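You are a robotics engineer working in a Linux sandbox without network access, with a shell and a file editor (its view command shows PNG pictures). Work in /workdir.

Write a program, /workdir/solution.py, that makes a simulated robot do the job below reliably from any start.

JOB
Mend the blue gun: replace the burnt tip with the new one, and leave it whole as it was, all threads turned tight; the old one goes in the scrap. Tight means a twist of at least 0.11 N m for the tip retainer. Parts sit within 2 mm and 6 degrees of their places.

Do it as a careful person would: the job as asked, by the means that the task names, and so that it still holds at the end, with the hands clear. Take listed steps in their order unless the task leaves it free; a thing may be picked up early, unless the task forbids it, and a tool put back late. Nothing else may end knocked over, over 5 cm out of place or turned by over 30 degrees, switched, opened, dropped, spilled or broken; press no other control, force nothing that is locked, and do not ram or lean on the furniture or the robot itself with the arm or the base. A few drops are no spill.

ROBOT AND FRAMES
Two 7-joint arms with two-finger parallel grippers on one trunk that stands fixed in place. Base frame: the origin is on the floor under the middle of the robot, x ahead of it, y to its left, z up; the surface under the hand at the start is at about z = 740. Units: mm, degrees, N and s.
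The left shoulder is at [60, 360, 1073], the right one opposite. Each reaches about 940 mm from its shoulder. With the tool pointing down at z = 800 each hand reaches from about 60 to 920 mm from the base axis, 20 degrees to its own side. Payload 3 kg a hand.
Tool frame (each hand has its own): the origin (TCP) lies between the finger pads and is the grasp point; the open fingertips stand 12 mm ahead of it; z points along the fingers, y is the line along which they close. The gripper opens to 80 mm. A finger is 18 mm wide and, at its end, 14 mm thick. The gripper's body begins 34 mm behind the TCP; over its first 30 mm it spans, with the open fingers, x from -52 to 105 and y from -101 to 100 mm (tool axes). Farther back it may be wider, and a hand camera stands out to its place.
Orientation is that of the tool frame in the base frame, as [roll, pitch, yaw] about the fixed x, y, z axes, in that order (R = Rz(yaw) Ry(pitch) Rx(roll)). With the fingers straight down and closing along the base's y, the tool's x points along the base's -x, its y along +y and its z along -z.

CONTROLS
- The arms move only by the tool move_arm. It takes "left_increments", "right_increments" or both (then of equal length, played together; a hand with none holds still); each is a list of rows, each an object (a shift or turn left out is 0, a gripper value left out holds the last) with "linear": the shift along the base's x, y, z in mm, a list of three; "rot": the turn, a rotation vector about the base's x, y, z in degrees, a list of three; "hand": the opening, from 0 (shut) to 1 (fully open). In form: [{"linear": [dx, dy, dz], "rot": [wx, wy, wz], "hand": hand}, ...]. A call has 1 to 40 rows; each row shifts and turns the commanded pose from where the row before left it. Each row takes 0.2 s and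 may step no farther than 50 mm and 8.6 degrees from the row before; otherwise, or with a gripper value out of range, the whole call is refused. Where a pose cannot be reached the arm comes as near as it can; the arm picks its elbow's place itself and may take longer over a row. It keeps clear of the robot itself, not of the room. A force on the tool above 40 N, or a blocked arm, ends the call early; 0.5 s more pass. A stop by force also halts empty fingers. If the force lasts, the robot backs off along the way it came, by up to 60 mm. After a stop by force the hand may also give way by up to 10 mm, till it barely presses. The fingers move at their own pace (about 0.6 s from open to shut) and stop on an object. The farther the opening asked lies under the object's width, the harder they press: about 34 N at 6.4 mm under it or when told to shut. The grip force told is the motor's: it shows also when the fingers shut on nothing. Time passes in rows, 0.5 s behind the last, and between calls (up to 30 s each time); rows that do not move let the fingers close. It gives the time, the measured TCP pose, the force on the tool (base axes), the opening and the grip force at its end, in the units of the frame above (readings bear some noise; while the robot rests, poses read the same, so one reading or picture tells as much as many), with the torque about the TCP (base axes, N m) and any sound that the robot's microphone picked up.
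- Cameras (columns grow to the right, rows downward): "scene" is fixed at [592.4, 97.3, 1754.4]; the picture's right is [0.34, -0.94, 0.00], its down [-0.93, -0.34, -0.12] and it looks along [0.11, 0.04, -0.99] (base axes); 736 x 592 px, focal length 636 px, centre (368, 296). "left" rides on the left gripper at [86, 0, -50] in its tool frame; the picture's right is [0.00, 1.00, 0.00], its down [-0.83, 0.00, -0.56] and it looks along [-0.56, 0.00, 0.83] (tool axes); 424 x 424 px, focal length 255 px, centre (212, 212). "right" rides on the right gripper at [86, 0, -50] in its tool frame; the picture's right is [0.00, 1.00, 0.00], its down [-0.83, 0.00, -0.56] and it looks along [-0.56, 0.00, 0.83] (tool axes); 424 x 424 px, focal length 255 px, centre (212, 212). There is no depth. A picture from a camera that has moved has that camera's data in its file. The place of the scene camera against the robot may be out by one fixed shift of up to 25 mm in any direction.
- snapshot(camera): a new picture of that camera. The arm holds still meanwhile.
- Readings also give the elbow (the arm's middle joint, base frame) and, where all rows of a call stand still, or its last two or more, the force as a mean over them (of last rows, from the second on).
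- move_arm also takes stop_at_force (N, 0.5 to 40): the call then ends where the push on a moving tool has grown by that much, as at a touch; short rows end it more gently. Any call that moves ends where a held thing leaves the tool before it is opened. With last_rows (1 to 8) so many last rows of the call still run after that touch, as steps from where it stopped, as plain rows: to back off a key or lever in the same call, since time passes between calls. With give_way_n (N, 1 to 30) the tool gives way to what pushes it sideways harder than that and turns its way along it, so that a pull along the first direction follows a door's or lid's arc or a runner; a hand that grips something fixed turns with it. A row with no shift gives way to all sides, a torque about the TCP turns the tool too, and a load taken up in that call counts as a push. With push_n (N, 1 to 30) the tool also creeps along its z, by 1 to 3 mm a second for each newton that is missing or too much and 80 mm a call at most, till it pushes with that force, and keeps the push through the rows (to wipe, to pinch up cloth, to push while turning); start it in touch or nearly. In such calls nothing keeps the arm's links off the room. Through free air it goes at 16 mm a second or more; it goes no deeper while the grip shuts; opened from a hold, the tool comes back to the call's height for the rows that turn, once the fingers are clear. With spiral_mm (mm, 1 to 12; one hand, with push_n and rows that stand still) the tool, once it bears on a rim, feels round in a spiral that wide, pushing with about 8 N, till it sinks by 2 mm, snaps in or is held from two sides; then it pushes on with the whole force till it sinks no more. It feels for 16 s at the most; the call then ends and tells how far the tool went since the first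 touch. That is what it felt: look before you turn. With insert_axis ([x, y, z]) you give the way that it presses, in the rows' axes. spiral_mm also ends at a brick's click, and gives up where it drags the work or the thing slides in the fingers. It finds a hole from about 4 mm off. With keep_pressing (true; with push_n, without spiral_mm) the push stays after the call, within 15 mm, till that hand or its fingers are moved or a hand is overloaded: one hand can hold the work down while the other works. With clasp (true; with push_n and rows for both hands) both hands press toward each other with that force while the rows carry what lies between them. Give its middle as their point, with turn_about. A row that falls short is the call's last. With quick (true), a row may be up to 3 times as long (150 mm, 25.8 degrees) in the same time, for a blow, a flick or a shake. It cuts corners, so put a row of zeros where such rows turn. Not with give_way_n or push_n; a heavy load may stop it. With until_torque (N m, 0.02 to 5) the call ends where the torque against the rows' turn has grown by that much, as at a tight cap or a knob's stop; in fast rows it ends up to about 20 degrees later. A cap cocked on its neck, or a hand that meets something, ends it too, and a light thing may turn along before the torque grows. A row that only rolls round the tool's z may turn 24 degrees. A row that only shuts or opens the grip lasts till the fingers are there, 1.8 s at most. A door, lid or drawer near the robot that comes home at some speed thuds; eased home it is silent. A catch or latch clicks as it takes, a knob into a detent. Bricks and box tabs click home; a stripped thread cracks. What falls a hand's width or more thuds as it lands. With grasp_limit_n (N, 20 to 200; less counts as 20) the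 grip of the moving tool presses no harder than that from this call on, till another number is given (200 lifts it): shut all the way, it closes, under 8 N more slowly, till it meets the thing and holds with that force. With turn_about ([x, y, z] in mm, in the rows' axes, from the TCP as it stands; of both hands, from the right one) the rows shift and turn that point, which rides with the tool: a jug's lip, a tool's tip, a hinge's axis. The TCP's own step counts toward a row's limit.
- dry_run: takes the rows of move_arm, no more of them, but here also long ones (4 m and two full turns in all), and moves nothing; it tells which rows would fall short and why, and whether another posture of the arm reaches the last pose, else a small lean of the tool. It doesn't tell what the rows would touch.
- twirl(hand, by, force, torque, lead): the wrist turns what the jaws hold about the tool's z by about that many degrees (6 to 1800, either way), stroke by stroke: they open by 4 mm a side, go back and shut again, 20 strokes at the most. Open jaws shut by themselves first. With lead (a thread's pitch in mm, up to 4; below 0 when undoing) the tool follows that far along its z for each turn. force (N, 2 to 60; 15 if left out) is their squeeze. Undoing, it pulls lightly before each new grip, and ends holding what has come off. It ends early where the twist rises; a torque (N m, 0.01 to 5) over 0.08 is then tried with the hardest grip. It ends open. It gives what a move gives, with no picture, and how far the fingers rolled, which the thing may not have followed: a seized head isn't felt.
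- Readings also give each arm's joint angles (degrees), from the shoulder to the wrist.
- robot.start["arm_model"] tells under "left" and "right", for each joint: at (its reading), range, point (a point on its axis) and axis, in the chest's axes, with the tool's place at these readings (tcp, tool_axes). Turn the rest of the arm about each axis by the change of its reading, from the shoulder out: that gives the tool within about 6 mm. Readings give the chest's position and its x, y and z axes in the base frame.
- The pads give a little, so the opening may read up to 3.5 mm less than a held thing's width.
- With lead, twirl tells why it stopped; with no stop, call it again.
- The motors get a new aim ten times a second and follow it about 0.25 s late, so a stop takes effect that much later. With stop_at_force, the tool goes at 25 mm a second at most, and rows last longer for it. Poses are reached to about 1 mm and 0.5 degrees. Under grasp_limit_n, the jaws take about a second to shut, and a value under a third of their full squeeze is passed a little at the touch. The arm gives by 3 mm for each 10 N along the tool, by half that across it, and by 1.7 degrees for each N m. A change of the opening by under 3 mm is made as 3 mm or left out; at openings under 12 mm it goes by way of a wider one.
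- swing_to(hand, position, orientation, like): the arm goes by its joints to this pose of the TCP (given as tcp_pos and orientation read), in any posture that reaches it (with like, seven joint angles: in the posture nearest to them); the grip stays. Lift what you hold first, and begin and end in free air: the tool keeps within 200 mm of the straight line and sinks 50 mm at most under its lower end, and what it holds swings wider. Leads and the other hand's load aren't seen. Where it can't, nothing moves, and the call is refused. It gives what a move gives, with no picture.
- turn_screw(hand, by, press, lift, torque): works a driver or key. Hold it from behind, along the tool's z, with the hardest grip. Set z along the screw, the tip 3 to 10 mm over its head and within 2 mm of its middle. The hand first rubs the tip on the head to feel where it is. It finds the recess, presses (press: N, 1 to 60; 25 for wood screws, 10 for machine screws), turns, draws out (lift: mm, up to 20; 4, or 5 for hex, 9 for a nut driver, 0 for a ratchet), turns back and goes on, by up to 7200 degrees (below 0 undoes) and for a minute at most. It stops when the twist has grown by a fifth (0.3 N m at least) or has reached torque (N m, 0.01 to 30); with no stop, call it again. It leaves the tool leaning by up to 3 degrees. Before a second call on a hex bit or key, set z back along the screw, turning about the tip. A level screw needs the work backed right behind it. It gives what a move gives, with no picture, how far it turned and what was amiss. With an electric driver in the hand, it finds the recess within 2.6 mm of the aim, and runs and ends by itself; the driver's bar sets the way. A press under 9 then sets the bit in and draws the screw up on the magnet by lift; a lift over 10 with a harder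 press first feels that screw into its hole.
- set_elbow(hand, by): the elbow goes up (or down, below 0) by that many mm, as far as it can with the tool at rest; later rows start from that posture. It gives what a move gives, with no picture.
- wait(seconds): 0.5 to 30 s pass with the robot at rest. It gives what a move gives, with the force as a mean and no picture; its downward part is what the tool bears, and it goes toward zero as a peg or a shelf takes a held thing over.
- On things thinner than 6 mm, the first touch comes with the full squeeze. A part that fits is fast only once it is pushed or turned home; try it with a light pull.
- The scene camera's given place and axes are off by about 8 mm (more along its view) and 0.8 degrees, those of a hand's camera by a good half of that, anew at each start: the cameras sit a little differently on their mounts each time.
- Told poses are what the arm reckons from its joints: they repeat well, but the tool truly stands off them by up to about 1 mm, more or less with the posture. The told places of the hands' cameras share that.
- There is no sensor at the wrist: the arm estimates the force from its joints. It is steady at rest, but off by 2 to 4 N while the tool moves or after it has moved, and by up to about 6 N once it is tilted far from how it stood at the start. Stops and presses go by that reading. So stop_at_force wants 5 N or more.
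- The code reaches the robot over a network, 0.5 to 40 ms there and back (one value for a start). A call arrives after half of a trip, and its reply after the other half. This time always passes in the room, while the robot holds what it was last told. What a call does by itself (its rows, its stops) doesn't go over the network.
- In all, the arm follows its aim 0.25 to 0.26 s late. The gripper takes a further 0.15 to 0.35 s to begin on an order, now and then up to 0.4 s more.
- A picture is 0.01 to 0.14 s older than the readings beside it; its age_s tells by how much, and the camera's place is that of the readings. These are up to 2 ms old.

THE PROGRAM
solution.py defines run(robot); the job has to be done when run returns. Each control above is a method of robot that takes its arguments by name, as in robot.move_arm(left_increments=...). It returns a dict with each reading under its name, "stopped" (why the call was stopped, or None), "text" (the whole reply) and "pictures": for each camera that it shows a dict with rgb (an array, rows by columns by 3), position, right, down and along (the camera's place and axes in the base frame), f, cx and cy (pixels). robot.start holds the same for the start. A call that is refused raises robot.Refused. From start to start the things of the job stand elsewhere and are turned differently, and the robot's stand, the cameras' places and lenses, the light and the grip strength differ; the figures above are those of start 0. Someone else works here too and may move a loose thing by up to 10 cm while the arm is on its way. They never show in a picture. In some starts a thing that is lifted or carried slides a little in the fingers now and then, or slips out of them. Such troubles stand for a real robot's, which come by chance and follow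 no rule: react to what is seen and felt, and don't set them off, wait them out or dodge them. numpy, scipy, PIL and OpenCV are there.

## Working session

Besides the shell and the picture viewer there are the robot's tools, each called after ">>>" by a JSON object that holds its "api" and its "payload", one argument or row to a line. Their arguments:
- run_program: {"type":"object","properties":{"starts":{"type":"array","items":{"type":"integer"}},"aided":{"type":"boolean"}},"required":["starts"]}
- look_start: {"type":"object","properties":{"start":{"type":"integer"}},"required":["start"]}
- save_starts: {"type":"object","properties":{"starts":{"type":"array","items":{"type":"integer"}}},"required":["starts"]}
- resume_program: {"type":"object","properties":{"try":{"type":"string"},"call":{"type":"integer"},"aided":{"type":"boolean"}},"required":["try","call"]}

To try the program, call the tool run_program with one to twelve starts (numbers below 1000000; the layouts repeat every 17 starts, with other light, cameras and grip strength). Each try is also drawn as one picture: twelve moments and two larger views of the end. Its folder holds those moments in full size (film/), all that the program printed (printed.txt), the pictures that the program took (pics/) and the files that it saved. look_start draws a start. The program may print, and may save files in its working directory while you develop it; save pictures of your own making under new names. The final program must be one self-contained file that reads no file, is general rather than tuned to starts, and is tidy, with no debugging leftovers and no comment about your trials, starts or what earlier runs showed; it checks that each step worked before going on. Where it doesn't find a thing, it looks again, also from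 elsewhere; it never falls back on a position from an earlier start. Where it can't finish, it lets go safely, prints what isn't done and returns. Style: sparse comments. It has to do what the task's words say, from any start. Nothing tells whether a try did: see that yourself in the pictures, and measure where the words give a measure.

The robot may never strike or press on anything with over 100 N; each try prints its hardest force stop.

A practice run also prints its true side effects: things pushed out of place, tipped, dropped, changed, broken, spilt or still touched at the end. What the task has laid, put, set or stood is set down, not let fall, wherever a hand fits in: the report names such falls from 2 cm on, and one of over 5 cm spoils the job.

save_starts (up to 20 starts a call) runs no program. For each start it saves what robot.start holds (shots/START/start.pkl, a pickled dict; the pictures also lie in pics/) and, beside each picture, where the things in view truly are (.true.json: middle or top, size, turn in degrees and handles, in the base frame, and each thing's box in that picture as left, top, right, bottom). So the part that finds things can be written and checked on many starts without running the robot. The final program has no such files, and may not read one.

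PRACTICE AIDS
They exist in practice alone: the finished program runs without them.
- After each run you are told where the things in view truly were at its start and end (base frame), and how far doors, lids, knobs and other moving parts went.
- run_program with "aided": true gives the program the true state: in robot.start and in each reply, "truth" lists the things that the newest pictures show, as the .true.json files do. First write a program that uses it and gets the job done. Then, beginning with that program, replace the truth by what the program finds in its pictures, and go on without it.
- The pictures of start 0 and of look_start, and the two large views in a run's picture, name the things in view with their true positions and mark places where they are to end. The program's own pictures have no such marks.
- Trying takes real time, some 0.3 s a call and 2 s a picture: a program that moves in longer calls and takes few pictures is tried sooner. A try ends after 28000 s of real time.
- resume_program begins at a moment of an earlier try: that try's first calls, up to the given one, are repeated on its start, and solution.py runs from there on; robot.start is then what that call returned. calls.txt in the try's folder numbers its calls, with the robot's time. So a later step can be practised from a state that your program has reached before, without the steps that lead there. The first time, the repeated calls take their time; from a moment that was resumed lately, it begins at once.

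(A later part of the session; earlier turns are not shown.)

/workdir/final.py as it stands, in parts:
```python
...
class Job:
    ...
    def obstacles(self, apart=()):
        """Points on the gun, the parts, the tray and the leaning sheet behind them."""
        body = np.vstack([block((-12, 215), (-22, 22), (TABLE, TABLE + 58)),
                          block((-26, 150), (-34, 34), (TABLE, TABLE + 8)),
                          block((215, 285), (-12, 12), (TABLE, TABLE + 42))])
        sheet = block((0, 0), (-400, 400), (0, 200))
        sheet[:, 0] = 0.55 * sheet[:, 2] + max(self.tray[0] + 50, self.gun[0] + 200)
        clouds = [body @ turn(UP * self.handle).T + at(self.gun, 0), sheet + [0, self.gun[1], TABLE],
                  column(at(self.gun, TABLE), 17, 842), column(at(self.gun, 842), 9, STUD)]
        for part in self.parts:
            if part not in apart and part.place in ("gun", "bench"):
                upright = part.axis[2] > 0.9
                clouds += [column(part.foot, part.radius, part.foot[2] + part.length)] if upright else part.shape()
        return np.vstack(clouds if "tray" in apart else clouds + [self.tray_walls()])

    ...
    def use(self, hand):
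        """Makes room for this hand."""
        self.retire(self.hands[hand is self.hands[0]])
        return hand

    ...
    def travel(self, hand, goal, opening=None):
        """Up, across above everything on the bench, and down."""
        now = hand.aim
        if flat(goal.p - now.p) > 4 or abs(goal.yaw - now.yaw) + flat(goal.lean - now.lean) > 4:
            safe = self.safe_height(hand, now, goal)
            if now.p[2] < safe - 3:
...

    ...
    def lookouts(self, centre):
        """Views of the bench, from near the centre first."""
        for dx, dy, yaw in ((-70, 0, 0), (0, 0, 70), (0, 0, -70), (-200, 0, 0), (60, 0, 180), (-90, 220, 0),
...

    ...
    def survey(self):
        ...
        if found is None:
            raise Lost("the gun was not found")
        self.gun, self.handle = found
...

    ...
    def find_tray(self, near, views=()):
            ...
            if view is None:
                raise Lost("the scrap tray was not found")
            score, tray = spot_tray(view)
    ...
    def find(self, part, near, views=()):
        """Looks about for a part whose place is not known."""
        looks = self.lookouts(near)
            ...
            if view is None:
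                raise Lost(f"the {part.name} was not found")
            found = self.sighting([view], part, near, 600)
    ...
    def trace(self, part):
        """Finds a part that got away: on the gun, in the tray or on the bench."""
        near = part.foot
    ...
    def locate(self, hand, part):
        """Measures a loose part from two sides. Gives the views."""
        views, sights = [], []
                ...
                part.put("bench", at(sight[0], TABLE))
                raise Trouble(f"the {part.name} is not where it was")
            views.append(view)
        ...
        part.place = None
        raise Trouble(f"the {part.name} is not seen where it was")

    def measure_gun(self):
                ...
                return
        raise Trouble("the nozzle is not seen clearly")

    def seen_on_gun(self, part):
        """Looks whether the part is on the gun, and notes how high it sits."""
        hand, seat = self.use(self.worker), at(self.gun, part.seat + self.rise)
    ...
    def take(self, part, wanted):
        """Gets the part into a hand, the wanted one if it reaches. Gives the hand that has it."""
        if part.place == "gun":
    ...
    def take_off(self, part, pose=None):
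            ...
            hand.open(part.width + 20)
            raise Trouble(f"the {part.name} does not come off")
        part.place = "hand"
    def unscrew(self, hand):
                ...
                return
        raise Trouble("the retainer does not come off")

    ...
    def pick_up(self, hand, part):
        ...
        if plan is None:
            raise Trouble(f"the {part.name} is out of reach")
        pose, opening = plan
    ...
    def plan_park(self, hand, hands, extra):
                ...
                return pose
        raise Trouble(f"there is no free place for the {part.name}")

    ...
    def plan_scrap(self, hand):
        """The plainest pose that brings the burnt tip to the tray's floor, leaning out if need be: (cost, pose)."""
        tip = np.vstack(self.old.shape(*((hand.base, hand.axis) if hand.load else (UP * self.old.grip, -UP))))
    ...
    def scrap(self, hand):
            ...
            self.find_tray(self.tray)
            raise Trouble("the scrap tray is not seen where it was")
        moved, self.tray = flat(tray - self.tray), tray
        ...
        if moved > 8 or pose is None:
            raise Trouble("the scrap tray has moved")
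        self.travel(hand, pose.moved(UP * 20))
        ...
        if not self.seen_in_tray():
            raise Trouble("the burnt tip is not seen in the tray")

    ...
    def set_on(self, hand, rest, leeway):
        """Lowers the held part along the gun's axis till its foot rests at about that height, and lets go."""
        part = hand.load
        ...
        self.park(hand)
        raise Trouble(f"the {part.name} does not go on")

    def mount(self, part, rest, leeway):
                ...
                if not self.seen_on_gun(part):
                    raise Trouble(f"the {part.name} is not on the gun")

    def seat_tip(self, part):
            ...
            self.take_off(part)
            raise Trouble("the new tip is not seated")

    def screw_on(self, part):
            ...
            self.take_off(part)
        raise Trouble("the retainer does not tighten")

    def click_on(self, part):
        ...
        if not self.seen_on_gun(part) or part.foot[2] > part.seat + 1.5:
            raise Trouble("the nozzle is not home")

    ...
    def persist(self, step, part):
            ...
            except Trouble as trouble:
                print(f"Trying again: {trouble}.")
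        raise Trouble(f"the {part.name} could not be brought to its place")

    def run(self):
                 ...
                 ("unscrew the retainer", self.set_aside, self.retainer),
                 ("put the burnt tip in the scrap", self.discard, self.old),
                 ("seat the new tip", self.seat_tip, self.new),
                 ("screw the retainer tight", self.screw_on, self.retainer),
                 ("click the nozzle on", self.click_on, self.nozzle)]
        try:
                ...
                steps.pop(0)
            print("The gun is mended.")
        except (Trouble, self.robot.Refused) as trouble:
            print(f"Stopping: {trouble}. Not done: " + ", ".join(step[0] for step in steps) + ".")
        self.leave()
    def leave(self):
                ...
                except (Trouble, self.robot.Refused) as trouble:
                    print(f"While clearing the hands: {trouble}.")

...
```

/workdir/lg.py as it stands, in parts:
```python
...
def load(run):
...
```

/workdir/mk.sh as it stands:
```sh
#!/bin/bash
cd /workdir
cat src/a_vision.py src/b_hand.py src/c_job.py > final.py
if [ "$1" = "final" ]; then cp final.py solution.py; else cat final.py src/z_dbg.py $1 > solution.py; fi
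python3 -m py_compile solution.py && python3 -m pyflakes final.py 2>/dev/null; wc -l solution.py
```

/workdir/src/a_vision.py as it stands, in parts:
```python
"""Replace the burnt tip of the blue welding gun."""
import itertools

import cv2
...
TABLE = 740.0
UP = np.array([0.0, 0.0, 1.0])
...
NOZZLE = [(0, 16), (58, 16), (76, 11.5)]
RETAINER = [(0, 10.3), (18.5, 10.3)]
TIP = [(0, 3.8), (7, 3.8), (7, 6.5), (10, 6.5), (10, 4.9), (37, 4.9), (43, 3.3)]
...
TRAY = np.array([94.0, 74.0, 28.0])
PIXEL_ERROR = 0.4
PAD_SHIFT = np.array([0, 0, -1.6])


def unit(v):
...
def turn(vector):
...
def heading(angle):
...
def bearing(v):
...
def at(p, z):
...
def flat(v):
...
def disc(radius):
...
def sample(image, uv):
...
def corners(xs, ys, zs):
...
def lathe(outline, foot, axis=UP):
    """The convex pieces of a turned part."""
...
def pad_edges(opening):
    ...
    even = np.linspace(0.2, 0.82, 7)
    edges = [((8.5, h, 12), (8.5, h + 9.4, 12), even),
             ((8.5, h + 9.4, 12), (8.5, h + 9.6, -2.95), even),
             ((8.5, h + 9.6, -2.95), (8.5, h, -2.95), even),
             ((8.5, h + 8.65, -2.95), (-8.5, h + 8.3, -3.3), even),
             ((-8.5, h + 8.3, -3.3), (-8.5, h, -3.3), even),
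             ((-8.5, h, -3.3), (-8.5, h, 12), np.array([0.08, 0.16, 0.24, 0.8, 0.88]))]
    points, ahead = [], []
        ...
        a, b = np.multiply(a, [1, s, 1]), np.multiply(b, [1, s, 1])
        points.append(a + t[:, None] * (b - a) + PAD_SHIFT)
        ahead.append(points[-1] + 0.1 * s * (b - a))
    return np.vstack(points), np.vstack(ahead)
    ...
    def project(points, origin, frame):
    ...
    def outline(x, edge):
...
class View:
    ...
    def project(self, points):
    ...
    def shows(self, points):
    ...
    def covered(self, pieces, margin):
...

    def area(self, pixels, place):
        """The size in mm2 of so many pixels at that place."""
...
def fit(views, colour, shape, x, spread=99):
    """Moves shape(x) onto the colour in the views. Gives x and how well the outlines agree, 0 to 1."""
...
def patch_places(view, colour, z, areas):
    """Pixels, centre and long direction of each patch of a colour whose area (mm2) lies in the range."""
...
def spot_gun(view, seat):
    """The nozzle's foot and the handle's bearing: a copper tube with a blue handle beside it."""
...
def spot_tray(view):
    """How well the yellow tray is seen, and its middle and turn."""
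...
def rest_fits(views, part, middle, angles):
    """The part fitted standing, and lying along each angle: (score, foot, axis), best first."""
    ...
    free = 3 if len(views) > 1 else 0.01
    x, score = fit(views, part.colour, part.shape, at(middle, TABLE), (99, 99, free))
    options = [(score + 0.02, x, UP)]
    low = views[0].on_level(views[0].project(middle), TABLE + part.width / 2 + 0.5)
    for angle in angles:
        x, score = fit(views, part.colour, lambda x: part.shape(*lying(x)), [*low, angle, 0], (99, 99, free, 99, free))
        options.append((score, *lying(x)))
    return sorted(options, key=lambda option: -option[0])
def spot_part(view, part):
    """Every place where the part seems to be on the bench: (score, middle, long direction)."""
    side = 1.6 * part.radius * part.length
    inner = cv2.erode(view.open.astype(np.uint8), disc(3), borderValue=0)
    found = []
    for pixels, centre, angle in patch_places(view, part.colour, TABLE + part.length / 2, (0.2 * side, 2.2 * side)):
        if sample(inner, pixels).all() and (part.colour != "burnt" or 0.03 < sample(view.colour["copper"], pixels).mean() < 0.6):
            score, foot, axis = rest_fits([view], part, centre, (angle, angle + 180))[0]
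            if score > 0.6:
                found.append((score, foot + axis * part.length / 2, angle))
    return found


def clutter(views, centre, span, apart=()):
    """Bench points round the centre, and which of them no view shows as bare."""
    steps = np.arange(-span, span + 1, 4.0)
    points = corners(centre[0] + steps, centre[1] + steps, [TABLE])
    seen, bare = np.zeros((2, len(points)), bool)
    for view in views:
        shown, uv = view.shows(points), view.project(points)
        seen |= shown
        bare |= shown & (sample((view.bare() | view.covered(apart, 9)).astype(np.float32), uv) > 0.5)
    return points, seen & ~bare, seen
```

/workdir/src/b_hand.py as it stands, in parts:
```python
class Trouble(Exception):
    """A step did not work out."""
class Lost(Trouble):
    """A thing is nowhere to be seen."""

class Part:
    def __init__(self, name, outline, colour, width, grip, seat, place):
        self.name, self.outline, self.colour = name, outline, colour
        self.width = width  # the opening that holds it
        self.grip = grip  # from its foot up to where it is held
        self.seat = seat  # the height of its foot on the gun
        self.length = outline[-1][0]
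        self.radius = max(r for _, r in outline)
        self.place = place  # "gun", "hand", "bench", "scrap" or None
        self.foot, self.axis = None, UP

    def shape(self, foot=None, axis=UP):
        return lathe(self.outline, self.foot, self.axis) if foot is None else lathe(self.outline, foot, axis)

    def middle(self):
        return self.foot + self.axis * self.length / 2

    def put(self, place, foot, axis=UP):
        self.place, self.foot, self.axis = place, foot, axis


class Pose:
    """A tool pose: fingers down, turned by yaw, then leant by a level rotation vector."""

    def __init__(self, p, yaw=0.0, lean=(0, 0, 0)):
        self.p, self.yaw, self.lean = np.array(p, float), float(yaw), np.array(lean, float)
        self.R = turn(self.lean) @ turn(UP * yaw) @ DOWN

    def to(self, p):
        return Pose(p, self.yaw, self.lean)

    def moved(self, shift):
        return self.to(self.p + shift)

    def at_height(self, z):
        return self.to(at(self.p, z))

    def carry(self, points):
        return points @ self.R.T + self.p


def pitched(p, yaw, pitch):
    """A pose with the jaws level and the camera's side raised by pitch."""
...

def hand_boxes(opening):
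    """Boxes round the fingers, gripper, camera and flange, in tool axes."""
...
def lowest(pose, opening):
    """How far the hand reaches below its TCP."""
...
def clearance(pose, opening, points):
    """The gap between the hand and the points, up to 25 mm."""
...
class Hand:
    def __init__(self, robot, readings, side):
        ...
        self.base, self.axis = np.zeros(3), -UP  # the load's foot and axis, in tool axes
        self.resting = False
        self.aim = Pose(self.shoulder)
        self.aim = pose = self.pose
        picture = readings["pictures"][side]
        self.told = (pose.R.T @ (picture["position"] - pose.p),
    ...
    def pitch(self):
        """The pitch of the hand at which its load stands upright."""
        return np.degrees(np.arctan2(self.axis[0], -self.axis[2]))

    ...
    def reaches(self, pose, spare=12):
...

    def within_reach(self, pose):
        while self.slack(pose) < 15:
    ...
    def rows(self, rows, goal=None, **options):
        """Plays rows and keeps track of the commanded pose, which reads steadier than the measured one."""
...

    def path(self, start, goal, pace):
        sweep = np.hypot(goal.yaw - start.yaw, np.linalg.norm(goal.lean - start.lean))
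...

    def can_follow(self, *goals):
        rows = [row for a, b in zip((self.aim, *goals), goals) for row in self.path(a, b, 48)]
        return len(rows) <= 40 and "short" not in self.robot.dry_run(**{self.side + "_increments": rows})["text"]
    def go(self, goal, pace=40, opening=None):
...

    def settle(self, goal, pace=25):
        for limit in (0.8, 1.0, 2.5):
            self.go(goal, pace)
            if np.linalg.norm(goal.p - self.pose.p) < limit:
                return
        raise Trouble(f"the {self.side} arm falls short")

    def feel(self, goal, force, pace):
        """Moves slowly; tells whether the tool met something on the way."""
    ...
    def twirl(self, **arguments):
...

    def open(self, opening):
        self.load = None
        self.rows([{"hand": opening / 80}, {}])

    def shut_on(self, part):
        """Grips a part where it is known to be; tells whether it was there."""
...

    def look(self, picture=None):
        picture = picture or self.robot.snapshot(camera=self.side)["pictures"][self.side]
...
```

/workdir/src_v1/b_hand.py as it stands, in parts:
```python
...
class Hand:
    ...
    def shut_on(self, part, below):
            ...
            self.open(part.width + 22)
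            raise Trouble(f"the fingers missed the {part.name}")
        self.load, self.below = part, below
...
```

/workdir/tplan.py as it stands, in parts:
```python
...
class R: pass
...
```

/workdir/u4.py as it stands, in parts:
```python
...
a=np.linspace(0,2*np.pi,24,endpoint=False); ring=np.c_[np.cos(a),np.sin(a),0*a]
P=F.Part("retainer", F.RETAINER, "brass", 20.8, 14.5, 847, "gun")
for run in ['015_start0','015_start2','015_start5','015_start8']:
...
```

View /workdir/m.png

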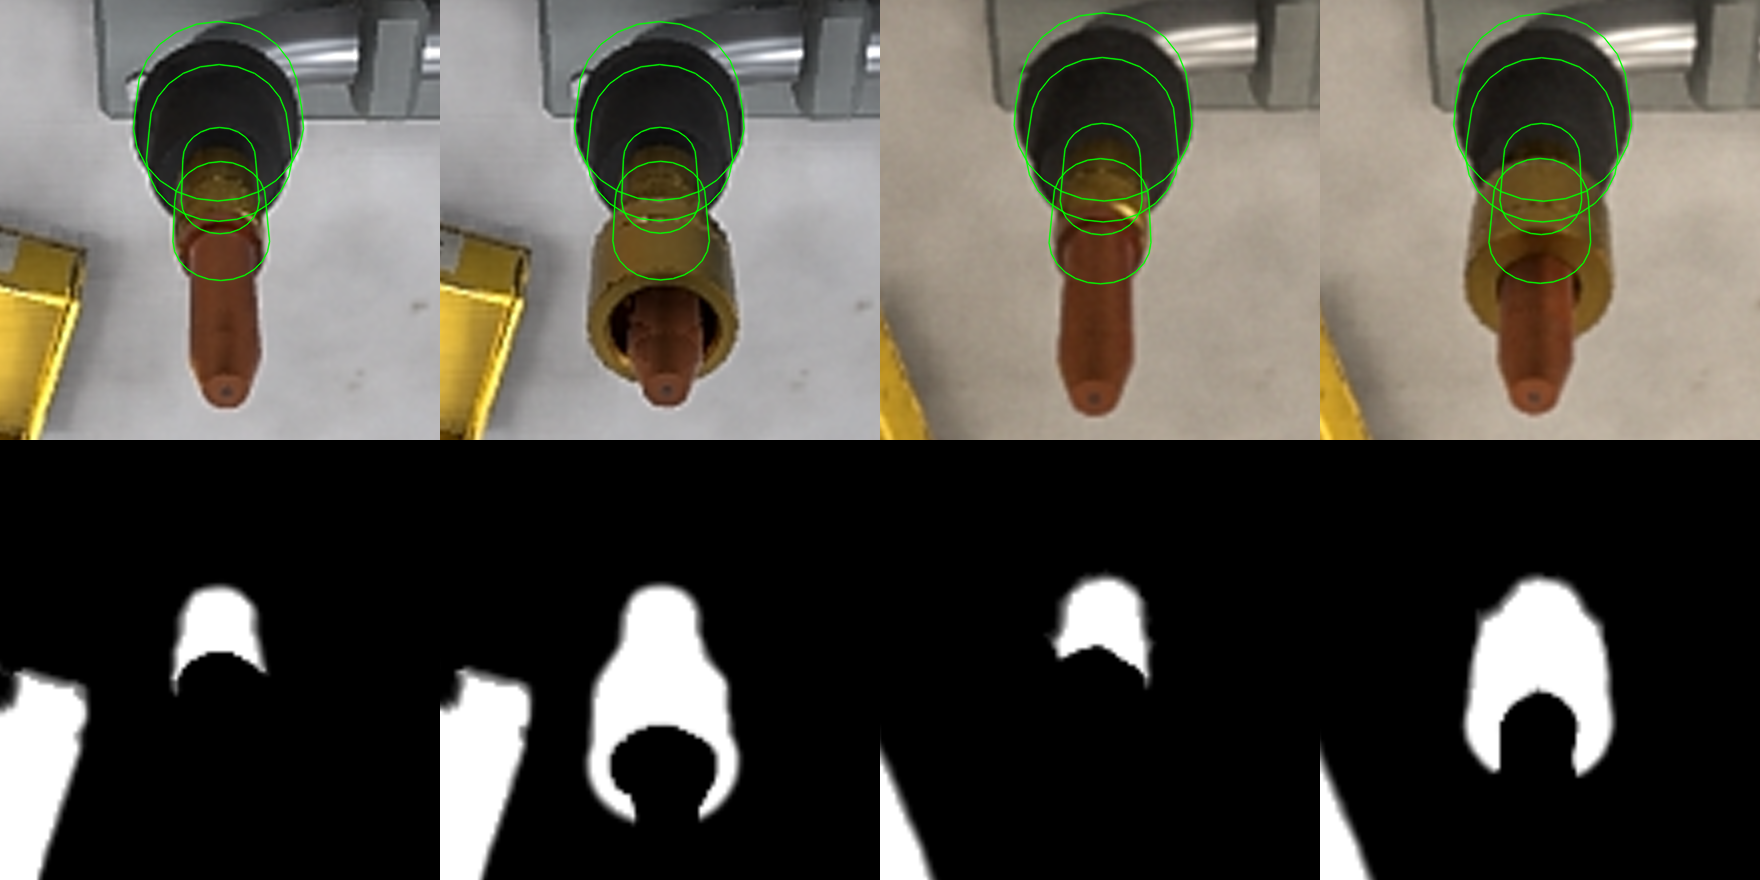

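```bash
cd /workdir && rm -rf src_v2 && cp -r src src_v2 && python3 - <<'E'
import re
a=open('src/a_vision.py').read()
a=a.replace('''PIXEL_ERROR = 0.4
PAD_SHIFT = np.array([0, 0, -1.6])
''','''PIXEL_ERROR = 0.4
''')
a=a.replace('''    edges = [((8.5, h, 12), (8.5, h + 9.4, 12), even),
             ((8.5, h + 9.4, 12), (8.5, h + 9.6, -2.95), even),
             ((8.5, h + 9.6, -2.95), (8.5, h, -2.95), even),
             ((8.5, h + 8.65, -2.95), (-8.5, h + 8.3, -3.3), even),
             ((-8.5, h + 8.3, -3.3), (-8.5, h, -3.3), even),
             ((-8.5, h, -3.3), (-8.5, h, 12), np.array([0.08, 0.16, 0.24, 0.8, 0.88]))]''','''    edges = [((8.5, h, 10.4), (8.5, h + 9.4, 10.4), even),
             ((8.5, h + 9.4, 10.4), (8.5, h + 9.6, -4.55), even),
             ((8.5, h + 9.6, -4.55), (8.5, h, -4.55), even),
             ((8.5, h + 8.65, -4.55), (-8.5, h + 8.3, -4.9), even),
             ((-8.5, h + 8.3, -4.9), (-8.5, h, -4.9), even),
             ((-8.5, h, -4.9), (-8.5, h, 10.4), np.array([0.08, 0.16, 0.24, 0.8, 0.88]))]''')
a=a.replace("(b - a) + PAD_SHIFT)","(b - a))")
a=a.replace('''    def area(self, pixels, place):''','''    def without(self, pieces, margin):
        """This view with some shapes masked out."""
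        view = copy.copy(self)
        view.open = self.open & ~self.covered(pieces, margin)
        return view

    def share(self, colour, pieces):
        """How much of a shape shows the colour."""
        inside = self.covered(pieces, 0) & self.open
        return self.colour[colour][inside].sum() / max(inside.sum(), 1)

    def area(self, pixels, place):''')
a=a.replace('import itertools\n','import copy\nimport itertools\n')
a=a.replace('''    x, score = fit(views, part.colour, part.shape, at(middle, TABLE), (99, 99, free))
    options = [(score + 0.02, x, UP)]
''','''    x, score = fit(views, part.colour, part.shape, at(middle, TABLE), (99, 99, free))
    options = [(score + 0.02, x, UP)]
    if part.outline is NOZZLE:
        x, score = fit(views, part.colour, lambda x: part.shape(x, -UP), x + UP * part.length, (99, 99, free))
        options.append((score - 0.01, x, -UP))
''')
a=a.replace('''    side = 1.6 * part.radius * part.length
    inner = cv2.erode(view.open.astype(np.uint8), disc(3), borderValue=0)
    found = []
    for pixels, centre, angle in patch_places(view, part.colour, TABLE + part.length / 2, (0.2 * side, 2.2 * side)):
        if sample(inner, pixels).all() and (part.colour != "burnt" or 0.03 < sample(view.colour["copper"], pixels).mean() < 0.6):
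            score, foot, axis = rest_fits([view], part, centre, (angle, angle + 180))[0]
            if score > 0.6:
                found.append((score, foot + axis * part.length / 2, angle))
    return found
''','''    side = 1.6 * part.radius * part.length
    found = []
    for pixels, centre, angle in patch_places(view, part.colour, TABLE + part.length / 2, (0.2 * side, 2.2 * side)):
        if part.colour != "burnt" or 0.03 < sample(view.colour["copper"], pixels).mean() < 0.6:
            score, foot, axis = rest_fits([view], part, centre, (angle, angle + 180))[0]
            shown = view.shows(part.cloud(foot, axis)).mean()
            if score > 0.6 and shown > 0.6:
                found.append((score * shown, foot + axis * part.length / 2, angle))
    return found


def bore_is_up(views, retainer):
    """Whether a standing retainer shows its wide threaded bore rather than its narrow hole."""
    ring, ratios = np.array([heading(angle) for angle in range(0, 360, 15)]), []
    for view in views:
        middle = retainer.middle()
        x, _ = fit([view], retainer.colour, lambda x: retainer.shape(at(x, middle[2] - retainer.length / 2)), middle[:2])
        top = at(x, middle[2] + retainer.length / 2)
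        inner, outer = (sample(view.grey, view.project(top + r * ring)) for r in (6.6, 8.8))
        ratios.append(np.median(inner / outer))
    return np.mean(ratios) < 0.72
''')
open('src/a_vision.py','w').write(a)

b=open('src/b_hand.py').read()
b=b[:b.index('class Part:')]+'''class Part:
    def __init__(self, name, outline, colour, width, grip, seat, place):
        self.name, self.outline, self.colour = name, outline, colour
        self.width = width  # the opening that holds it
        self.grip = grip  # from its foot up to where it is held
        self.seat = seat  # the height of its foot on the gun
        self.length = outline[-1][0]
        self.radius = max(r for _, r in outline)
        self.place = place  # "gun", "hand", "bench", "scrap" or None
        self.foot, self.axis = None, UP
        self.home = False  # back on the gun for good
        self.doubted = []  # places where it was looked for in vain
        self.barred = []  # grasps that did not work

    def shape(self, foot=None, axis=UP):
        return lathe(self.outline, self.foot, self.axis) if foot is None else lathe(self.outline, foot, axis)

    def profile(self):
        along = np.linspace(0, self.length, int(self.length / 4) + 2)
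        return along, np.interp(along, *np.transpose(self.outline))

    def cloud(self, foot, axis):
        return np.vstack([piece[::2] for piece in lathe(list(zip(*self.profile())), foot, axis)])

    def middle(self):
        return self.foot + self.axis * self.length / 2

    def standing(self):
        return abs(self.axis[2]) > 0.9

    def put(self, place, foot, axis=UP):
        self.place, self.foot, self.axis, self.home = place, foot, axis, False

    def landing(self, pitch):
        """For a hold that is upright at this pitch: by how many quarter turns it can be set down off upright, and at
        which pitch. What is missing to a rest, it tips by itself."""
        for quarters in (0, 1, -1, 2, -2):
            exact = pitch - 90 * quarters
            leeway = 28 if quarters % 2 or self.outline is RETAINER else 0
            if -20 - leeway <= exact <= 50 + leeway:
                return quarters, np.clip(exact, -20, 50)
        return 1, 0.0


'''+b[b.index('class Pose:'):]
b=b.replace('''def hand_boxes(opening):''','''def between(start, goal, pace):
    sweep = np.hypot(goal.yaw - start.yaw, np.linalg.norm(goal.lean - start.lean))
    count = int(np.ceil(max(np.linalg.norm(goal.p - start.p) / pace, sweep / 7.5, 1)))
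    ends = (start.p, goal.p), (start.yaw, goal.yaw), (start.lean, goal.lean)
    return [Pose(*(a + t * (b - a) for a, b in ends)) for t in np.linspace(0, 1, count + 1)]


def path(start, goal, pace):
    steps = between(start, goal, pace)
    return [{"linear": (b.p - a.p).tolist(),
             "rot": Rotation.from_matrix(b.R @ a.R.T).as_rotvec(degrees=True).round(4).tolist()}
            for a, b in zip(steps, steps[1:])]


def upright_pitch(axis):
    """The pitch of the hand that turns an axis, given in tool axes, upward."""
    return np.degrees(np.arctan2(axis[0], -axis[2]))


def hand_boxes(opening):''')
i=b.index('    def path(self'); j=b.index('    def can_follow')
b=b[:i]+b[j:]
b=b.replace('self.path(','path(')
b=b.replace('''        """The pitch of the hand at which its load stands upright."""
        return np.degrees(np.arctan2(self.axis[0], -self.axis[2]))''','''        return upright_pitch(self.axis)''')
b=b.replace('''        self.resting = False
        self.aim = Pose(self.shoulder)''','''        self.sure = True  # whether these are known well enough to fit the load
        self.resting = False
        self.aim = Pose(self.shoulder)''')
b=b.replace('''    def within_reach(self, pose):''','''    def gap(self, pose, opening, points):
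        """The gap between hand or wrist and the points, up to 25 mm."""
        gap = clearance(pose, opening, points)
        if flat(pose.lean) > 20:
            z = pose.R[:, 2]
            inward = at(self.shoulder - pose.p, 0)
            wrist = pose.p - 207 * z + 88 * unit(inward - z * (inward @ z))
            gap = min(gap, np.linalg.norm(points - wrist, axis=1).min() - 65)
        return gap

    def within_reach(self, pose):''')
b=b.replace('''    def settle(self, goal, pace=25):
        for limit in (0.8, 1.0, 2.5):
            self.go(goal, pace)
            if np.linalg.norm(goal.p - self.pose.p) < limit:
                return
        raise Trouble(f"the {self.side} arm falls short")
''','''    def lower(self, goal):
        """Moves in among things, slowly enough to stop at a touch."""
        if self.feel(goal, 12, 5):
            raise Trouble(f"the {self.side} hand met something")

    def settle(self, goal):
        for limit in (0.8, 1.0, 2.5):
            if np.linalg.norm(goal.p - self.pose.p) < limit:
                return
            self.lower(goal)
        if np.linalg.norm(goal.p - self.pose.p) > limit:
            raise Trouble(f"the {self.side} arm falls short")
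''')
i=b.index('    def shut_on'); j=b.index('    def look(')
b=b[:i]+'''    def shut_on(self, part, square=True):
        """Grips a part where it is known to be; tells whether it was there."""
        wide, pose = self.opening, self.aim
        self.rows([{"hand": 0.0}] + [{}] * 3)
        if not part.width - 3 < self.opening < min(wide - 1.5, part.width + 4.5 if square else 80):
            self.open(wide)
            return False
        axis, middle = part.axis @ pose.R, (part.middle() - pose.p) @ pose.R * [1, 0, 1]
        self.load, self.axis = part, unit(axis * [1, not square, 1])
        self.base = middle - self.axis * part.length / 2
        self.sure = square and abs(self.opening - part.width) < 1.8
        return True

'''+b[j:]
b=b.replace('''    def open(self, opening):
        self.load = None
        self.rows([{"hand": opening / 80}, {}])''','''    def open(self, opening):
        self.load = None
        self.rows([{"hand": min(opening / 80, 1.0)}, {}])''')
open('src/b_hand.py','w').write(b)
E
cat > src/c_job.py <<'E'


HOVER = 930.0
STUD = 856.0
PLATE = 8.0
TWIST = 0.2
POKES = [[np.zeros(3)]] + [[r * heading(a) for a in angles] for r, angles in (
    (1.6, (0, 180, 60, 240, 120, 300)), (3.1, (0, 180, 30, 210, 150, 330, 90, 270)))]


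def block(xs, ys, zs):
    return corners(*(np.linspace(a, b, int((b - a) / 7) + 2) for a, b in (xs, ys, zs)))


def column(foot, radius, top):
    return np.vstack([piece for z in np.linspace(foot[2], top, int((top - foot[2]) / 12) + 2)[1:]
                      for piece in lathe([(-6, radius), (0, radius)], at(foot, z))])


def cheapest(options):
    return min(options, key=lambda option: option[0], default=(np.inf, None))


# The gun's neck, handle, trigger, clamp and hose, along and across its handle, above the bench.
GUN_BODY = [((-10, 60), (-12, 12), (8, 45)), ((60, 205), (-18, 18), (8, 46)), ((70, 125), (-10, 10), (46, 62)),
            ((130, 145), (-23, 23), (8, 53)), ((205, 280), (-11, 11), (0, 40))]
GUN_PLATE = ((-28, 168), (-35, 35), (PLATE - 6, PLATE))


class Job:
    def __init__(self, robot):
        self.robot, self.readings = robot, dict(robot.start)
        self.hands = [Hand(robot, self.readings, side) for side in ("left", "right")]
        self.nozzle = Part("nozzle", NOZZLE, "copper", 31.9, 46, 818, "gun")
        self.retainer = Part("retainer", RETAINER, "brass", 20.8, 14.5, 847, "gun")
        self.old = Part("burnt tip", TIP, "burnt", 9.2, 33, 848, "gun")
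        self.new = Part("new tip", TIP, "copper", 9.2, 28, 848, None)
        self.parts = [self.nozzle, self.retainer, self.old, self.new]
        self.gun = self.handle = self.tray = self.worker = None
        self.rise = 0.0  # how much higher the worker sees the gun than it is taken to be
        self.overview = []

    # The room

    def from_gun(self, points):
        return points @ turn(UP * self.handle).T + at(self.gun, TABLE)

    def gun_shape(self):
        stem = lathe([(30, 10), (62, 10), (62, 16), (90, 16), (90, 8), (116, 8)], at(self.gun, TABLE))
        return [self.from_gun(corners(*box)) for box in GUN_BODY] + stem

    def obstacles(self, apart=()):
        """Points on the gun, the parts, the tray and the leaning sheet behind them."""
        sheet = block((0, 0), (-400, 400), (0, 200))
        sheet[:, 0] = 0.55 * sheet[:, 2] + max(self.tray[0] + 50, self.gun[0] + 200)
        clouds = [self.from_gun(block(*box)) for box in GUN_BODY + [GUN_PLATE]]
        clouds += [sheet + [0, self.gun[1], TABLE], column(at(self.gun, 790), 17, 835), column(at(self.gun, 835), 8, STUD)]
        clouds += [part.cloud(part.foot, part.axis) for part in self.parts
                   if part not in apart and part.place in ("gun", "bench")]
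        return np.vstack(clouds if "tray" in apart else clouds + [self.tray_walls()])

    def tray_walls(self):
        box = block((-47, 47), (-37, 37), (TABLE + 4, TABLE + TRAY[2]))
        return box[(abs(box[:, 0]) > 46) | (abs(box[:, 1]) > 36)] @ turn(UP * self.tray[2]).T + at(self.tray, 0)

    def in_tray(self, points, margin=0):
        return (abs((points - at(self.tray, 0)) @ turn(UP * self.tray[2]))[..., :2] < TRAY[:2] / 2 - margin).all(-1)

    def on_plate(self, points, margin=0):
        local = ((points - self.gun) @ turn(UP * self.handle))[..., :2]
        low, high = np.transpose(GUN_PLATE[:2])
        return ((local > low - margin) & (local < high + margin)).all(-1)

    def ground(self, points):
        return TABLE + PLATE * self.on_plate(points) + 4 * self.in_tray(points)

    def bed(self, part):
        """Rests a loose part on the bench, plate or tray under it, unless it is seen to be on something higher."""
        middle = part.middle()
        if part.standing():
            height, axis = self.ground(middle) + part.length / 2, part.axis
        else:
            along, radius = part.profile()
            along, level = along - part.length / 2, unit(at(part.axis, 0))
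            under = self.ground(middle + along[:, None] * level) + radius
            slopes = np.linspace(-0.5, 0.5, 101)
            heights = (under - slopes[:, None] * along).max(1)
            height, axis = heights.min(), unit(level + UP * slopes[heights.argmin()])
        if middle[2] < height + 6:
            part.put("bench", at(middle, height) - axis * part.length / 2, axis)

    def use(self, hand):
        """Makes room for this hand."""
        self.retire(self.hands[hand is self.hands[0]])
        return hand

    def retire(self, hand):
        if not hand.resting:
            self.travel(hand, Pose(hand.shoulder + [380, hand.sign * 130, 10]), None if hand.load else 80)
            hand.resting = True

    def safe_height(self, hand, start, goal):
        hang = max(hand.hang(pose) for pose in between(start, goal, np.inf))
        return self.nozzle.seat + self.nozzle.length + 15 + hang

    def travel(self, hand, goal, opening=None):
        """Up, across above everything on the bench, and down."""
        now = hand.aim
        safe = self.safe_height(hand, now, goal)
        if flat(goal.p - now.p) > 4 or abs(goal.yaw - now.yaw) + flat(goal.lean - now.lean) > 4:
            if now.p[2] < safe - 3:
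                hand.go(now.at_height(safe), 25)
            hand.go(goal.at_height(max(safe, goal.p[2])), 42, opening)
        else:
            hand.go(goal.at_height(max(min(safe, now.p[2]), goal.p[2])), 25, opening)
        if hand.aim.p[2] > goal.p[2] + 1:
            hand.lower(goal)

    def look_from(self, hand, p, yaw):
        self.travel(hand, hand.within_reach(Pose(p, yaw)), 80)
        hand.rows([{}])
        return hand.look()

    def lookouts(self, centre):
        """Views of the bench, from near the centre first."""
        for dx, dy, yaw in ((-70, 0, 0), (0, 0, 70), (0, 0, -70), (-200, 0, 0), (60, 0, 180), (-90, 220, 0),
                            (-90, 420, 0), (-90, -220, 0), (-90, -420, 0)):
            p = at(centre, 1020) + [dx, dy, 0]
            free = [hand for hand in self.hands if not hand.load]
            hand = self.use(min(free, key=lambda h: flat(p - h.shoulder) + 120 * h.resting))
            if not hand.reaches(Pose(p, yaw), -999):
                yaw -= 360 * np.sign(yaw)
            if hand.reaches(Pose(p, yaw), -999):
                yield self.look_from(hand, p, yaw)

    # Finding things

    def survey(self):
        first = [hand.look(self.robot.start["pictures"][hand.side]) for hand in self.hands]
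        ahead = np.mean([hand.aim.p for hand in self.hands], 0) + [150, 0, 0]
        views = itertools.chain(first, self.lookouts(ahead))
        found = next(filter(None, (spot_gun(view, self.nozzle.seat) for view in views)), None)
        if found is None:
            raise Lost("the gun was not found")
        self.gun, self.handle = found
        for hand in sorted(self.hands, key=lambda h: -h.sign * (self.gun[1] - h.aim.p[1])):
            self.overview.append(self.look_from(hand, at(self.gun, 1040) + [-130, hand.sign * 170 - 40, 0], 0))
        for part in self.parts[:3]:
            part.foot = at(self.gun, part.seat)
        self.find_tray(self.gun + [100, 0, 0], self.overview)
        self.find(self.new, self.gun, self.overview)
        self.worker = max(self.hands, key=self.merit)

    def merit(self, hand):
        slack = hand.slack(Pose(at(self.gun, 880)))
        if slack < 15:
            return slack - 100
        return (min(slack, 60) / 100 + hand.reaches(Pose(self.new.foot + UP * self.new.grip))
                + (self.plan_scrap(hand)[0] < 50))

    def find_tray(self, near, views=()):
        looks = self.lookouts(near)
        score, tray = max((spot_tray(view) for view in views), key=lambda option: option[0], default=(0, None))
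        while score < 0.84:
            view = next(looks, None)
            if view is None:
                raise Lost("the scrap tray was not found")
            score, tray = spot_tray(view)
        self.tray = tray

    def apart(self, view, part):
        """The view without the gun and the parts on it."""
        shapes = [other.shape() for other in self.parts if other is not part and other.place == "gun"]
        return view.without(sum(shapes, self.gun_shape()), 1)

    def sighting(self, views, part, near, within, shunned=()):
        """The likeliest place of the part in these views, other known things aside: (middle, long direction)."""
        others = [other.middle() for other in self.parts if other is not part and other.place == "bench"]
        others = np.array(others + list(shunned) + [at(self.gun, STUD)])
        return cheapest([(flat(middle - near) / 1000 - score, (middle, angle))
                         for view in views for score, middle, angle in spot_part(self.apart(view, part), part)
                         if flat(middle - near) < within
                         and np.linalg.norm(view.project(others) - view.project(middle), axis=1).min() > 9])[1]

    def find(self, part, near, views=()):
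        """Looks about for a part whose place is not known."""
        lookalikes = [middle for view in self.overview for _, middle, _ in spot_part(view, part)
                      if part is not self.new and flat(middle - self.new.middle()) > 30]
        seen = list(views)
        found = self.sighting(seen, part, near, 400, lookalikes + part.doubted)
        looks = self.lookouts(near)
        while found is None and (view := next(looks, None)):
            seen.append(view)
            found = self.sighting([view], part, near, 600, lookalikes + part.doubted)
        found = found or self.sighting(seen, part, near, 600, lookalikes)
        if found is None:
            raise Lost(f"the {part.name} was not found")
        part.put("bench", at(found[0], TABLE))

    def trace(self, part):
        """Finds a part that got away: on the gun, in the tray or on the bench."""
        near = part.foot
        if flat(near - self.gun) < 45 and self.seen_on_gun(part):
            return
        if part is self.old and flat(near - self.tray) < 200 and self.seen_in_tray():
            return
        self.find(part, near)

    def locate(self, hand, part):
        """Measures a loose part from two sides. Gives the views."""
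        views, sights = [], []
        for yaw in (-80 * hand.sign, 0, 60 * hand.sign, -140 * hand.sign, -200 * hand.sign):
            if not hand.reaches(Pose(part.middle(), yaw), -999):
                continue
            view = self.apart(self.look_from(hand, at(part.middle(), HOVER), yaw), part)
            sight = self.sighting([view], part, part.middle(), 150)
            if sight is None:
                continue
            if flat(sight[0] - part.middle()) > 30:
                part.put("bench", at(sight[0], TABLE))
                raise Trouble(f"the {part.name} is not where it was")
            views.append(view)
            sights.append(sight)
            if len(views) > 1:
                score, foot, axis = rest_fits(views, part, sights[0][0], sights[0][1] + np.arange(0, 360, 45))[0]
                if score > 0.62:
                    self.note_rest(part, foot, axis, views)
                    return views
        part.doubted.append(part.middle())
        part.place = None
        raise Trouble(f"the {part.name} is not seen where it was")

    def note_rest(self, part, foot, axis, views):
        before = part.axis
        part.put("bench", foot, axis)
        if part is self.retainer and (bore_is_up(views, part) if part.standing() else axis @ before < 0):
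            part.put("bench", foot + axis * part.length, -axis)
        self.bed(part)
        if part is not self.nozzle and self.nozzle.place == "bench":
            sight = self.sighting(views, self.nozzle, self.nozzle.middle(), 130)
            if sight and flat(sight[0] - self.nozzle.middle()) > 25:
                self.nozzle.put("bench", at(sight[0], TABLE))

    def measure_gun(self):
        hand = self.use(self.worker)
        for _ in range(3):
            views = [self.look_from(hand, at(self.gun, HOVER + 5), yaw) for yaw in (-80 * hand.sign, 0)]
            foot, score = fit(views, "copper", self.nozzle.shape, self.gun)
            moved, self.gun, self.rise = flat(foot - self.gun), at(foot, self.nozzle.seat), foot[2] - self.nozzle.seat
            if score > 0.75 and moved < 8:
                for part in self.parts[:3]:
                    part.foot = at(self.gun, part.seat)
                return
        raise Trouble("the nozzle is not seen clearly")

    def seen_on_gun(self, part):
        """Looks whether the part is on the gun, and notes how high it sits."""
        hand, seat = self.use(self.worker), at(self.gun, part.seat + self.rise)
        for yaw in (0, -80 * hand.sign):
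            view = self.look_from(hand, at(self.gun, HOVER + 5), yaw)
            if part is self.retainer:
                nose = lathe([(0, 4), (8, 3)], at(self.gun, self.new.seat + self.new.length - 9 + self.rise))
                if self.new.home and view.share("copper", nose) < 0.4:
                    self.new.put(None, at(self.gun, TABLE))
                view = view.without(lathe([(-10, 6.5), (10, 6.5), (10, 5), (44, 5)], seat), 0)
            x, score = max((fit([view], part.colour, lambda x: part.shape(seat + x), UP * guess, (0.1, 0.1, 99))
                            for guess in (0, 9)), key=lambda option: option[1])
            if score > 0.6 and -4 < x[2] < 30:
                part.put("gun", at(self.gun, part.seat + x[2]))
                return True
        part.put(None, at(self.gun, TABLE))
        return False

    def seen_in_tray(self):
        hand = self.use(min(self.hands, key=lambda h: flat(self.tray - h.shoulder) + 200 * h.resting))
        for yaw in (0, -80 * hand.sign, 60 * hand.sign):
            view = self.look_from(hand, at(self.tray, HOVER + 20), yaw)
            score, tray = spot_tray(view)
            self.tray = tray if score > 0.84 else self.tray
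            rim = corners((-44, 44), (-34, 34), [TABLE + TRAY[2]]) @ turn(UP * self.tray[2]).T + at(self.tray, 0)
            inside = view.covered([rim], 0) & view.open
            if score > 0.7 and view.area(view.colour["burnt"][inside].sum(), at(self.tray, TABLE)) > 90:
                self.old.put("scrap", at(self.tray, TABLE))
                return True
        self.old.put(None, at(self.tray, TABLE))
        return False

    def check_hold(self, hand):
        """Sees how far the held part has slid in the fingers. Gives the view, with that part masked."""
        part, view, pose = hand.load, hand.look(), hand.pose
        slides = np.array([-hand.axis, np.cross(hand.axis, [0, 1, 0])])
        x, score = max((fit([view], part.colour, lambda x: part.shape(pose.carry(hand.base + x @ slides), pose.R @ hand.axis),
                            [guess, 0], (99, 1.5)) for guess in (0, 9)), key=lambda option: option[1])
        if score > 0.7 and hand.sure:
            hand.base = hand.base + (x * (abs(x) > (2.5, 3.5))) @ slides
            hand.sure = abs(x[1]) <= 3.5
        return view.without(part.shape(*hand.held(pose)), 6)

    # Taking

    def take(self, part, wanted):
        """Gets the part into a hand, the wanted one if it reaches. Gives the hand that has it."""
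        if part.place == "gun":
            self.take_off(part)
        elif part.place == "bench":
            points = self.obstacles([part])
            hand = min(self.hands, key=lambda h: min(self.plan_grasp(h, wanted, part, points)[0],
                                                     999 - h.slack(Pose(part.foot))))
            self.pick_up(self.use(hand), wanted, part)
        return self.use(next(hand for hand in self.hands if hand.load is part))

    def lower_round(self, hand, pose, leeway):
        """Brings the open fingers down round a part; tells whether they got there."""
        if hand.feel(pose, 9, 5) and hand.pose.p[2] > pose.p[2] + 2.5:
            hand.go(hand.aim.moved(UP * 3))
            hand.feel(pose, 12, 2)
        return hand.pose.p[2] < pose.p[2] + leeway

    def grip_on_gun(self, part):
        hand, pose = self.use(self.worker), Pose(part.foot + UP * part.grip)
        above = pose.at_height(max(912, part.foot[2] + part.length + 18))
        self.travel(hand, above, part.width + 20)
        hand.settle(above)
        if not (self.lower_round(hand, pose, 2.5) and hand.shut_on(part)):
            part.put(None, at(self.gun, TABLE))
            raise Trouble(f"the fingers missed the {part.name}")
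        return hand

    def take_off(self, part):
        hand = self.grip_on_gun(part)
        part.home = False
        if part is self.retainer:
            self.unscrew(hand)
        start = hand.aim
        top = STUD if part.outline is TIP else self.old.seat + self.old.length
        clear = start.at_height(top + 6 + hand.hang(start))
        hand.go(start.moved(UP * 26), 2.5)
        if hand.pose.p[2] < start.p[2] + 20 or (clear.p[2] > hand.aim.p[2] and hand.feel(clear, 15, 4)):
            hand.open(part.width + 20)
            part.put(None, at(self.gun, TABLE))
            raise Trouble(f"the {part.name} does not come off")
        part.place = "hand"

    def unscrew(self, hand):
        part, hand.load = hand.load, None
        for _ in range(5):
            stopped = hand.twirl(by=-1400, force=34, lead=-1.0, torque=0.8)[1]
            if "come off" in stopped and abs(hand.opening - part.width) < 1.8:
                hand.load = part
                return
        part.put(None, at(self.gun, TABLE))
        raise Trouble("the retainer does not come off")

    def fit_for_use(self, part, pitch, sure):
        """Whether a hold lets the hand take the part to where it belongs."""
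        return part is self.old or (sure and -62 < pitch < 72 and (part is not self.retainer or abs(pitch) < 32))

    def grasps(self, part, wanted):
        """Ways to take a loose part, those with the least to do after them first: (cost, point, yaw, pitch, skew)."""
        if part.standing():
            low = part.middle()[2] - part.length / 2
            points = [(higher, at(part.foot, low + part.grip - 4 + higher)) for higher in (0, 7)]
            yaws = [(yaw, 0) for yaw in range(-210, 211, 15)]
        else:
            points = [(40 * abs(shift), part.foot + part.axis * (part.grip - 4 + shift * part.length))
                      for shift in (0, -0.2, 0.15)]
            yaws = [(bearing(part.axis) + skew + half, abs(skew))
                    for skew in (0, 25, -25, 50, -50, 88) for half in range(-360, 361, 180)]
        options = []
        for (yaw, skew), pitch in itertools.product(yaws, (0, 15, -15, 30, 45)):
            upright = upright_pitch(part.axis @ pitched(UP, yaw, pitch).R)
            if wanted and not skew and self.fit_for_use(part, upright, part.standing() or self.lies_flat(part)):
                to_do = 0.3 * max(abs(upright) - 45, 0) * (part is not self.old)
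            else:
                to_do = 45 + 30 * abs(part.landing(upright)[0]) + (20 + skew / 10) * (skew > 0)
            cost = to_do + (1.0 if part.standing() else 0.3) * abs(pitch) + abs(yaw) / 30
            options += [(cost + off, point, yaw, pitch, skew) for off, point in points if abs(yaw) < 270]
        return sorted(options, key=lambda option: option[0])

    def lies_flat(self, part):
        return part is not self.retainer and abs(part.axis[2]) < 0.1

    def plan_grasp(self, hand, wanted, part, points):
        """The handiest way to take a loose part from above: (cost, (pose, opening, skew))."""
        own = part.cloud(part.foot, part.axis)
        points = points[np.linalg.norm((points - part.middle())[:, :2], axis=1) < 320]
        best = (np.inf, None)
        for plain, point, yaw, pitch, skew in self.grasps(part, hand is wanted):
            if plain > best[0]:
                break
            pose = pitched(point, yaw, pitch)
            pose = pose.moved(-4 * pose.R[:, 2])
            floor = own[np.linalg.norm((own - point)[:, :2], axis=1) < part.radius + 4, 2].min()
            pose = pose.at_height(max(pose.p[2], floor + 1.2 + lowest(pose, part.width)))
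            if not hand.reaches(pose, 5) or any(np.linalg.norm(pose.p - bad.p) < 8 and np.linalg.norm(pose.R - bad.R) < 0.2
                                                for bad in part.barred):
                continue
            for opening in np.unique(np.minimum(part.width + np.array((16, 30, 48) if skew else (9, 16)), 80)):
                inner = clearance(pose, opening, own)
                outer = hand.gap(pose, opening, points) if inner > 1.5 else 0
                if outer > 0.5:
                    cost = plain + 2 * max(6.5 - inner, 0) + 2 * max(12 - outer, 0) + 4 * max(4 - outer, 0)
                    best = cheapest([best, (cost, (pose, opening, skew))])
        return best

    def surroundings(self, views, part):
        """The known obstacles, and whatever else is seen to lie near the part."""
        points, taken, _ = clutter(views, part.middle(), 120, part.shape())
        loose = points[taken & ~self.on_plate(points, 14) & ~self.in_tray(points, -8)]
        return np.vstack([self.obstacles([part]), loose + UP * 8, loose + UP * 22])

    def pick_up(self, hand, wanted, part):
        points = self.surroundings(self.locate(hand, part), part)
        for _ in range(8):
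            plan = self.plan_grasp(hand, wanted, part, points)[1] or self.plan_grasp(hand, wanted, part, self.obstacles([part]))[1]
            if plan is None:
                break
            pose, opening, skew = plan
            part.barred.append(pose)
            if hand.can_follow(pose.at_height(HOVER), pose):
                return self.close_on(hand, part, pose, opening, skew)
        raise Trouble(f"the {part.name} is out of reach")

    def close_on(self, hand, part, pose, opening, skew):
        above = pose.at_height(np.vstack(part.shape())[:, 2].max() + 14 + lowest(pose, opening))
        self.travel(hand, above, opening)
        hand.settle(above)
        view = self.apart(hand.look(), part)
        if view.shows(part.cloud(part.foot, part.axis)).mean() > 0.6:
            shift, score = fit([view], part.colour, lambda x: part.shape(part.foot + at(x, 0), part.axis), [0, 0])
            if score < 0.4 or flat(shift) > 6:
                raise Trouble(f"the {part.name} is not where it was")
        if not (self.lower_round(hand, pose, 7) and hand.shut_on(part, not skew)):
            raise Trouble(f"the fingers missed the {part.name}")
        hand.sure &= part.standing() or self.lies_flat(part)
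        if hand.feel(hand.aim.moved(UP * 12), 14, 3):
            hand.open(opening)
            raise Trouble(f"the {part.name} is caught on something")
        part.place, part.barred = "hand", []

    # Putting down

    def free_spots(self, part, taker, extra):
        """Bare places for a part, the handiest first, clear of the bench's edge and of all that is still to be fetched."""
        points, taken, seen = clutter(self.overview, self.gun, 320)
        for view in extra:
            _, now_taken, now_seen = clutter([view], self.gun, 320)
            taken = np.where(now_seen, now_taken, taken)
        side = int(round(np.sqrt(len(points))))
        room = 4 * cv2.distanceTransform((seen & ~taken).reshape(side, side).astype(np.uint8), cv2.DIST_L2, 5).ravel()
        points, room = points[room > 36], room[room > 36]
        far = np.linalg.norm((points - taker.shoulder)[:, :2], axis=1)
        cost = np.linalg.norm(points - at(self.gun, TABLE), axis=1) + 4 * np.maximum(58 - room, 0)
        cost += 3 * np.maximum(points[:, 0].min(initial=999) + 100 - points[:, 0], 0) + 3 * np.maximum(far - 700, 0)
        for other in self.parts:
            if other is not part and other.place == "bench":
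                apart = 150 if self.nozzle in (part, other) else 80
                cost += 8 * np.maximum(apart - np.linalg.norm(points - at(other.middle(), TABLE), axis=1), 0)
        spots = []
        for point in points[np.argsort(cost)]:
            if all(flat(point - spot) > 20 for spot in spots) and len(spots) < 40:
                spots.append(point)
        return spots

    def plan_park(self, hand, taker, extra):
        """A pose that rests the held part on the bench, handy for the hand that takes it next, and its axis there."""
        part, points, laid = hand.load, self.obstacles([hand.load]), copy.copy(hand.load)
        quarters, pitch = part.landing(hand.pitch)
        best = (np.inf, None)
        for rank, spot in enumerate(self.free_spots(part, taker, extra)):
            for yaw in (0, 30, -30, 60, -60, 90, -90, 120, -120, 150, -150, 180, -180):
                pose = pitched(np.zeros(3), yaw, pitch)
                pose = pose.to(at(spot - pose.carry(hand.base + hand.axis * part.length / 2), TABLE + hand.hang(pose)))
                cost = 3 * rank + abs(yaw) / 30
                if cost < best[0] and hand.reaches(pose, 15) and hand.gap(pose, hand.opening + 20, points) > 15:
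                    axis = pitched(spot, yaw, hand.pitch - 90 * quarters).R @ hand.axis
                    laid.put("bench", spot - axis * part.length / 2, axis)
                    self.bed(laid)
                    cost += min(self.plan_grasp(taker, taker, laid, points)[0], 300)
                    best = cheapest([best, (cost, (pose, laid.foot, laid.axis))])
        if best[1] is None:
            raise Trouble(f"there is no free place for the {part.name}")
        return best[1]

    def park(self, hand, taker=None):
        part, extra = hand.load, []
        for _ in range(4):
            pose, foot, axis = self.plan_park(hand, taker or hand, extra)
            self.travel(hand, pose.at_height(max(self.safe_height(hand, pose, pose), pose.p[2] + 165)))
            extra.append(self.check_hold(hand))
            if clutter(extra[-1:], foot + axis * part.length / 2, 24)[1].sum() < 8:
                break
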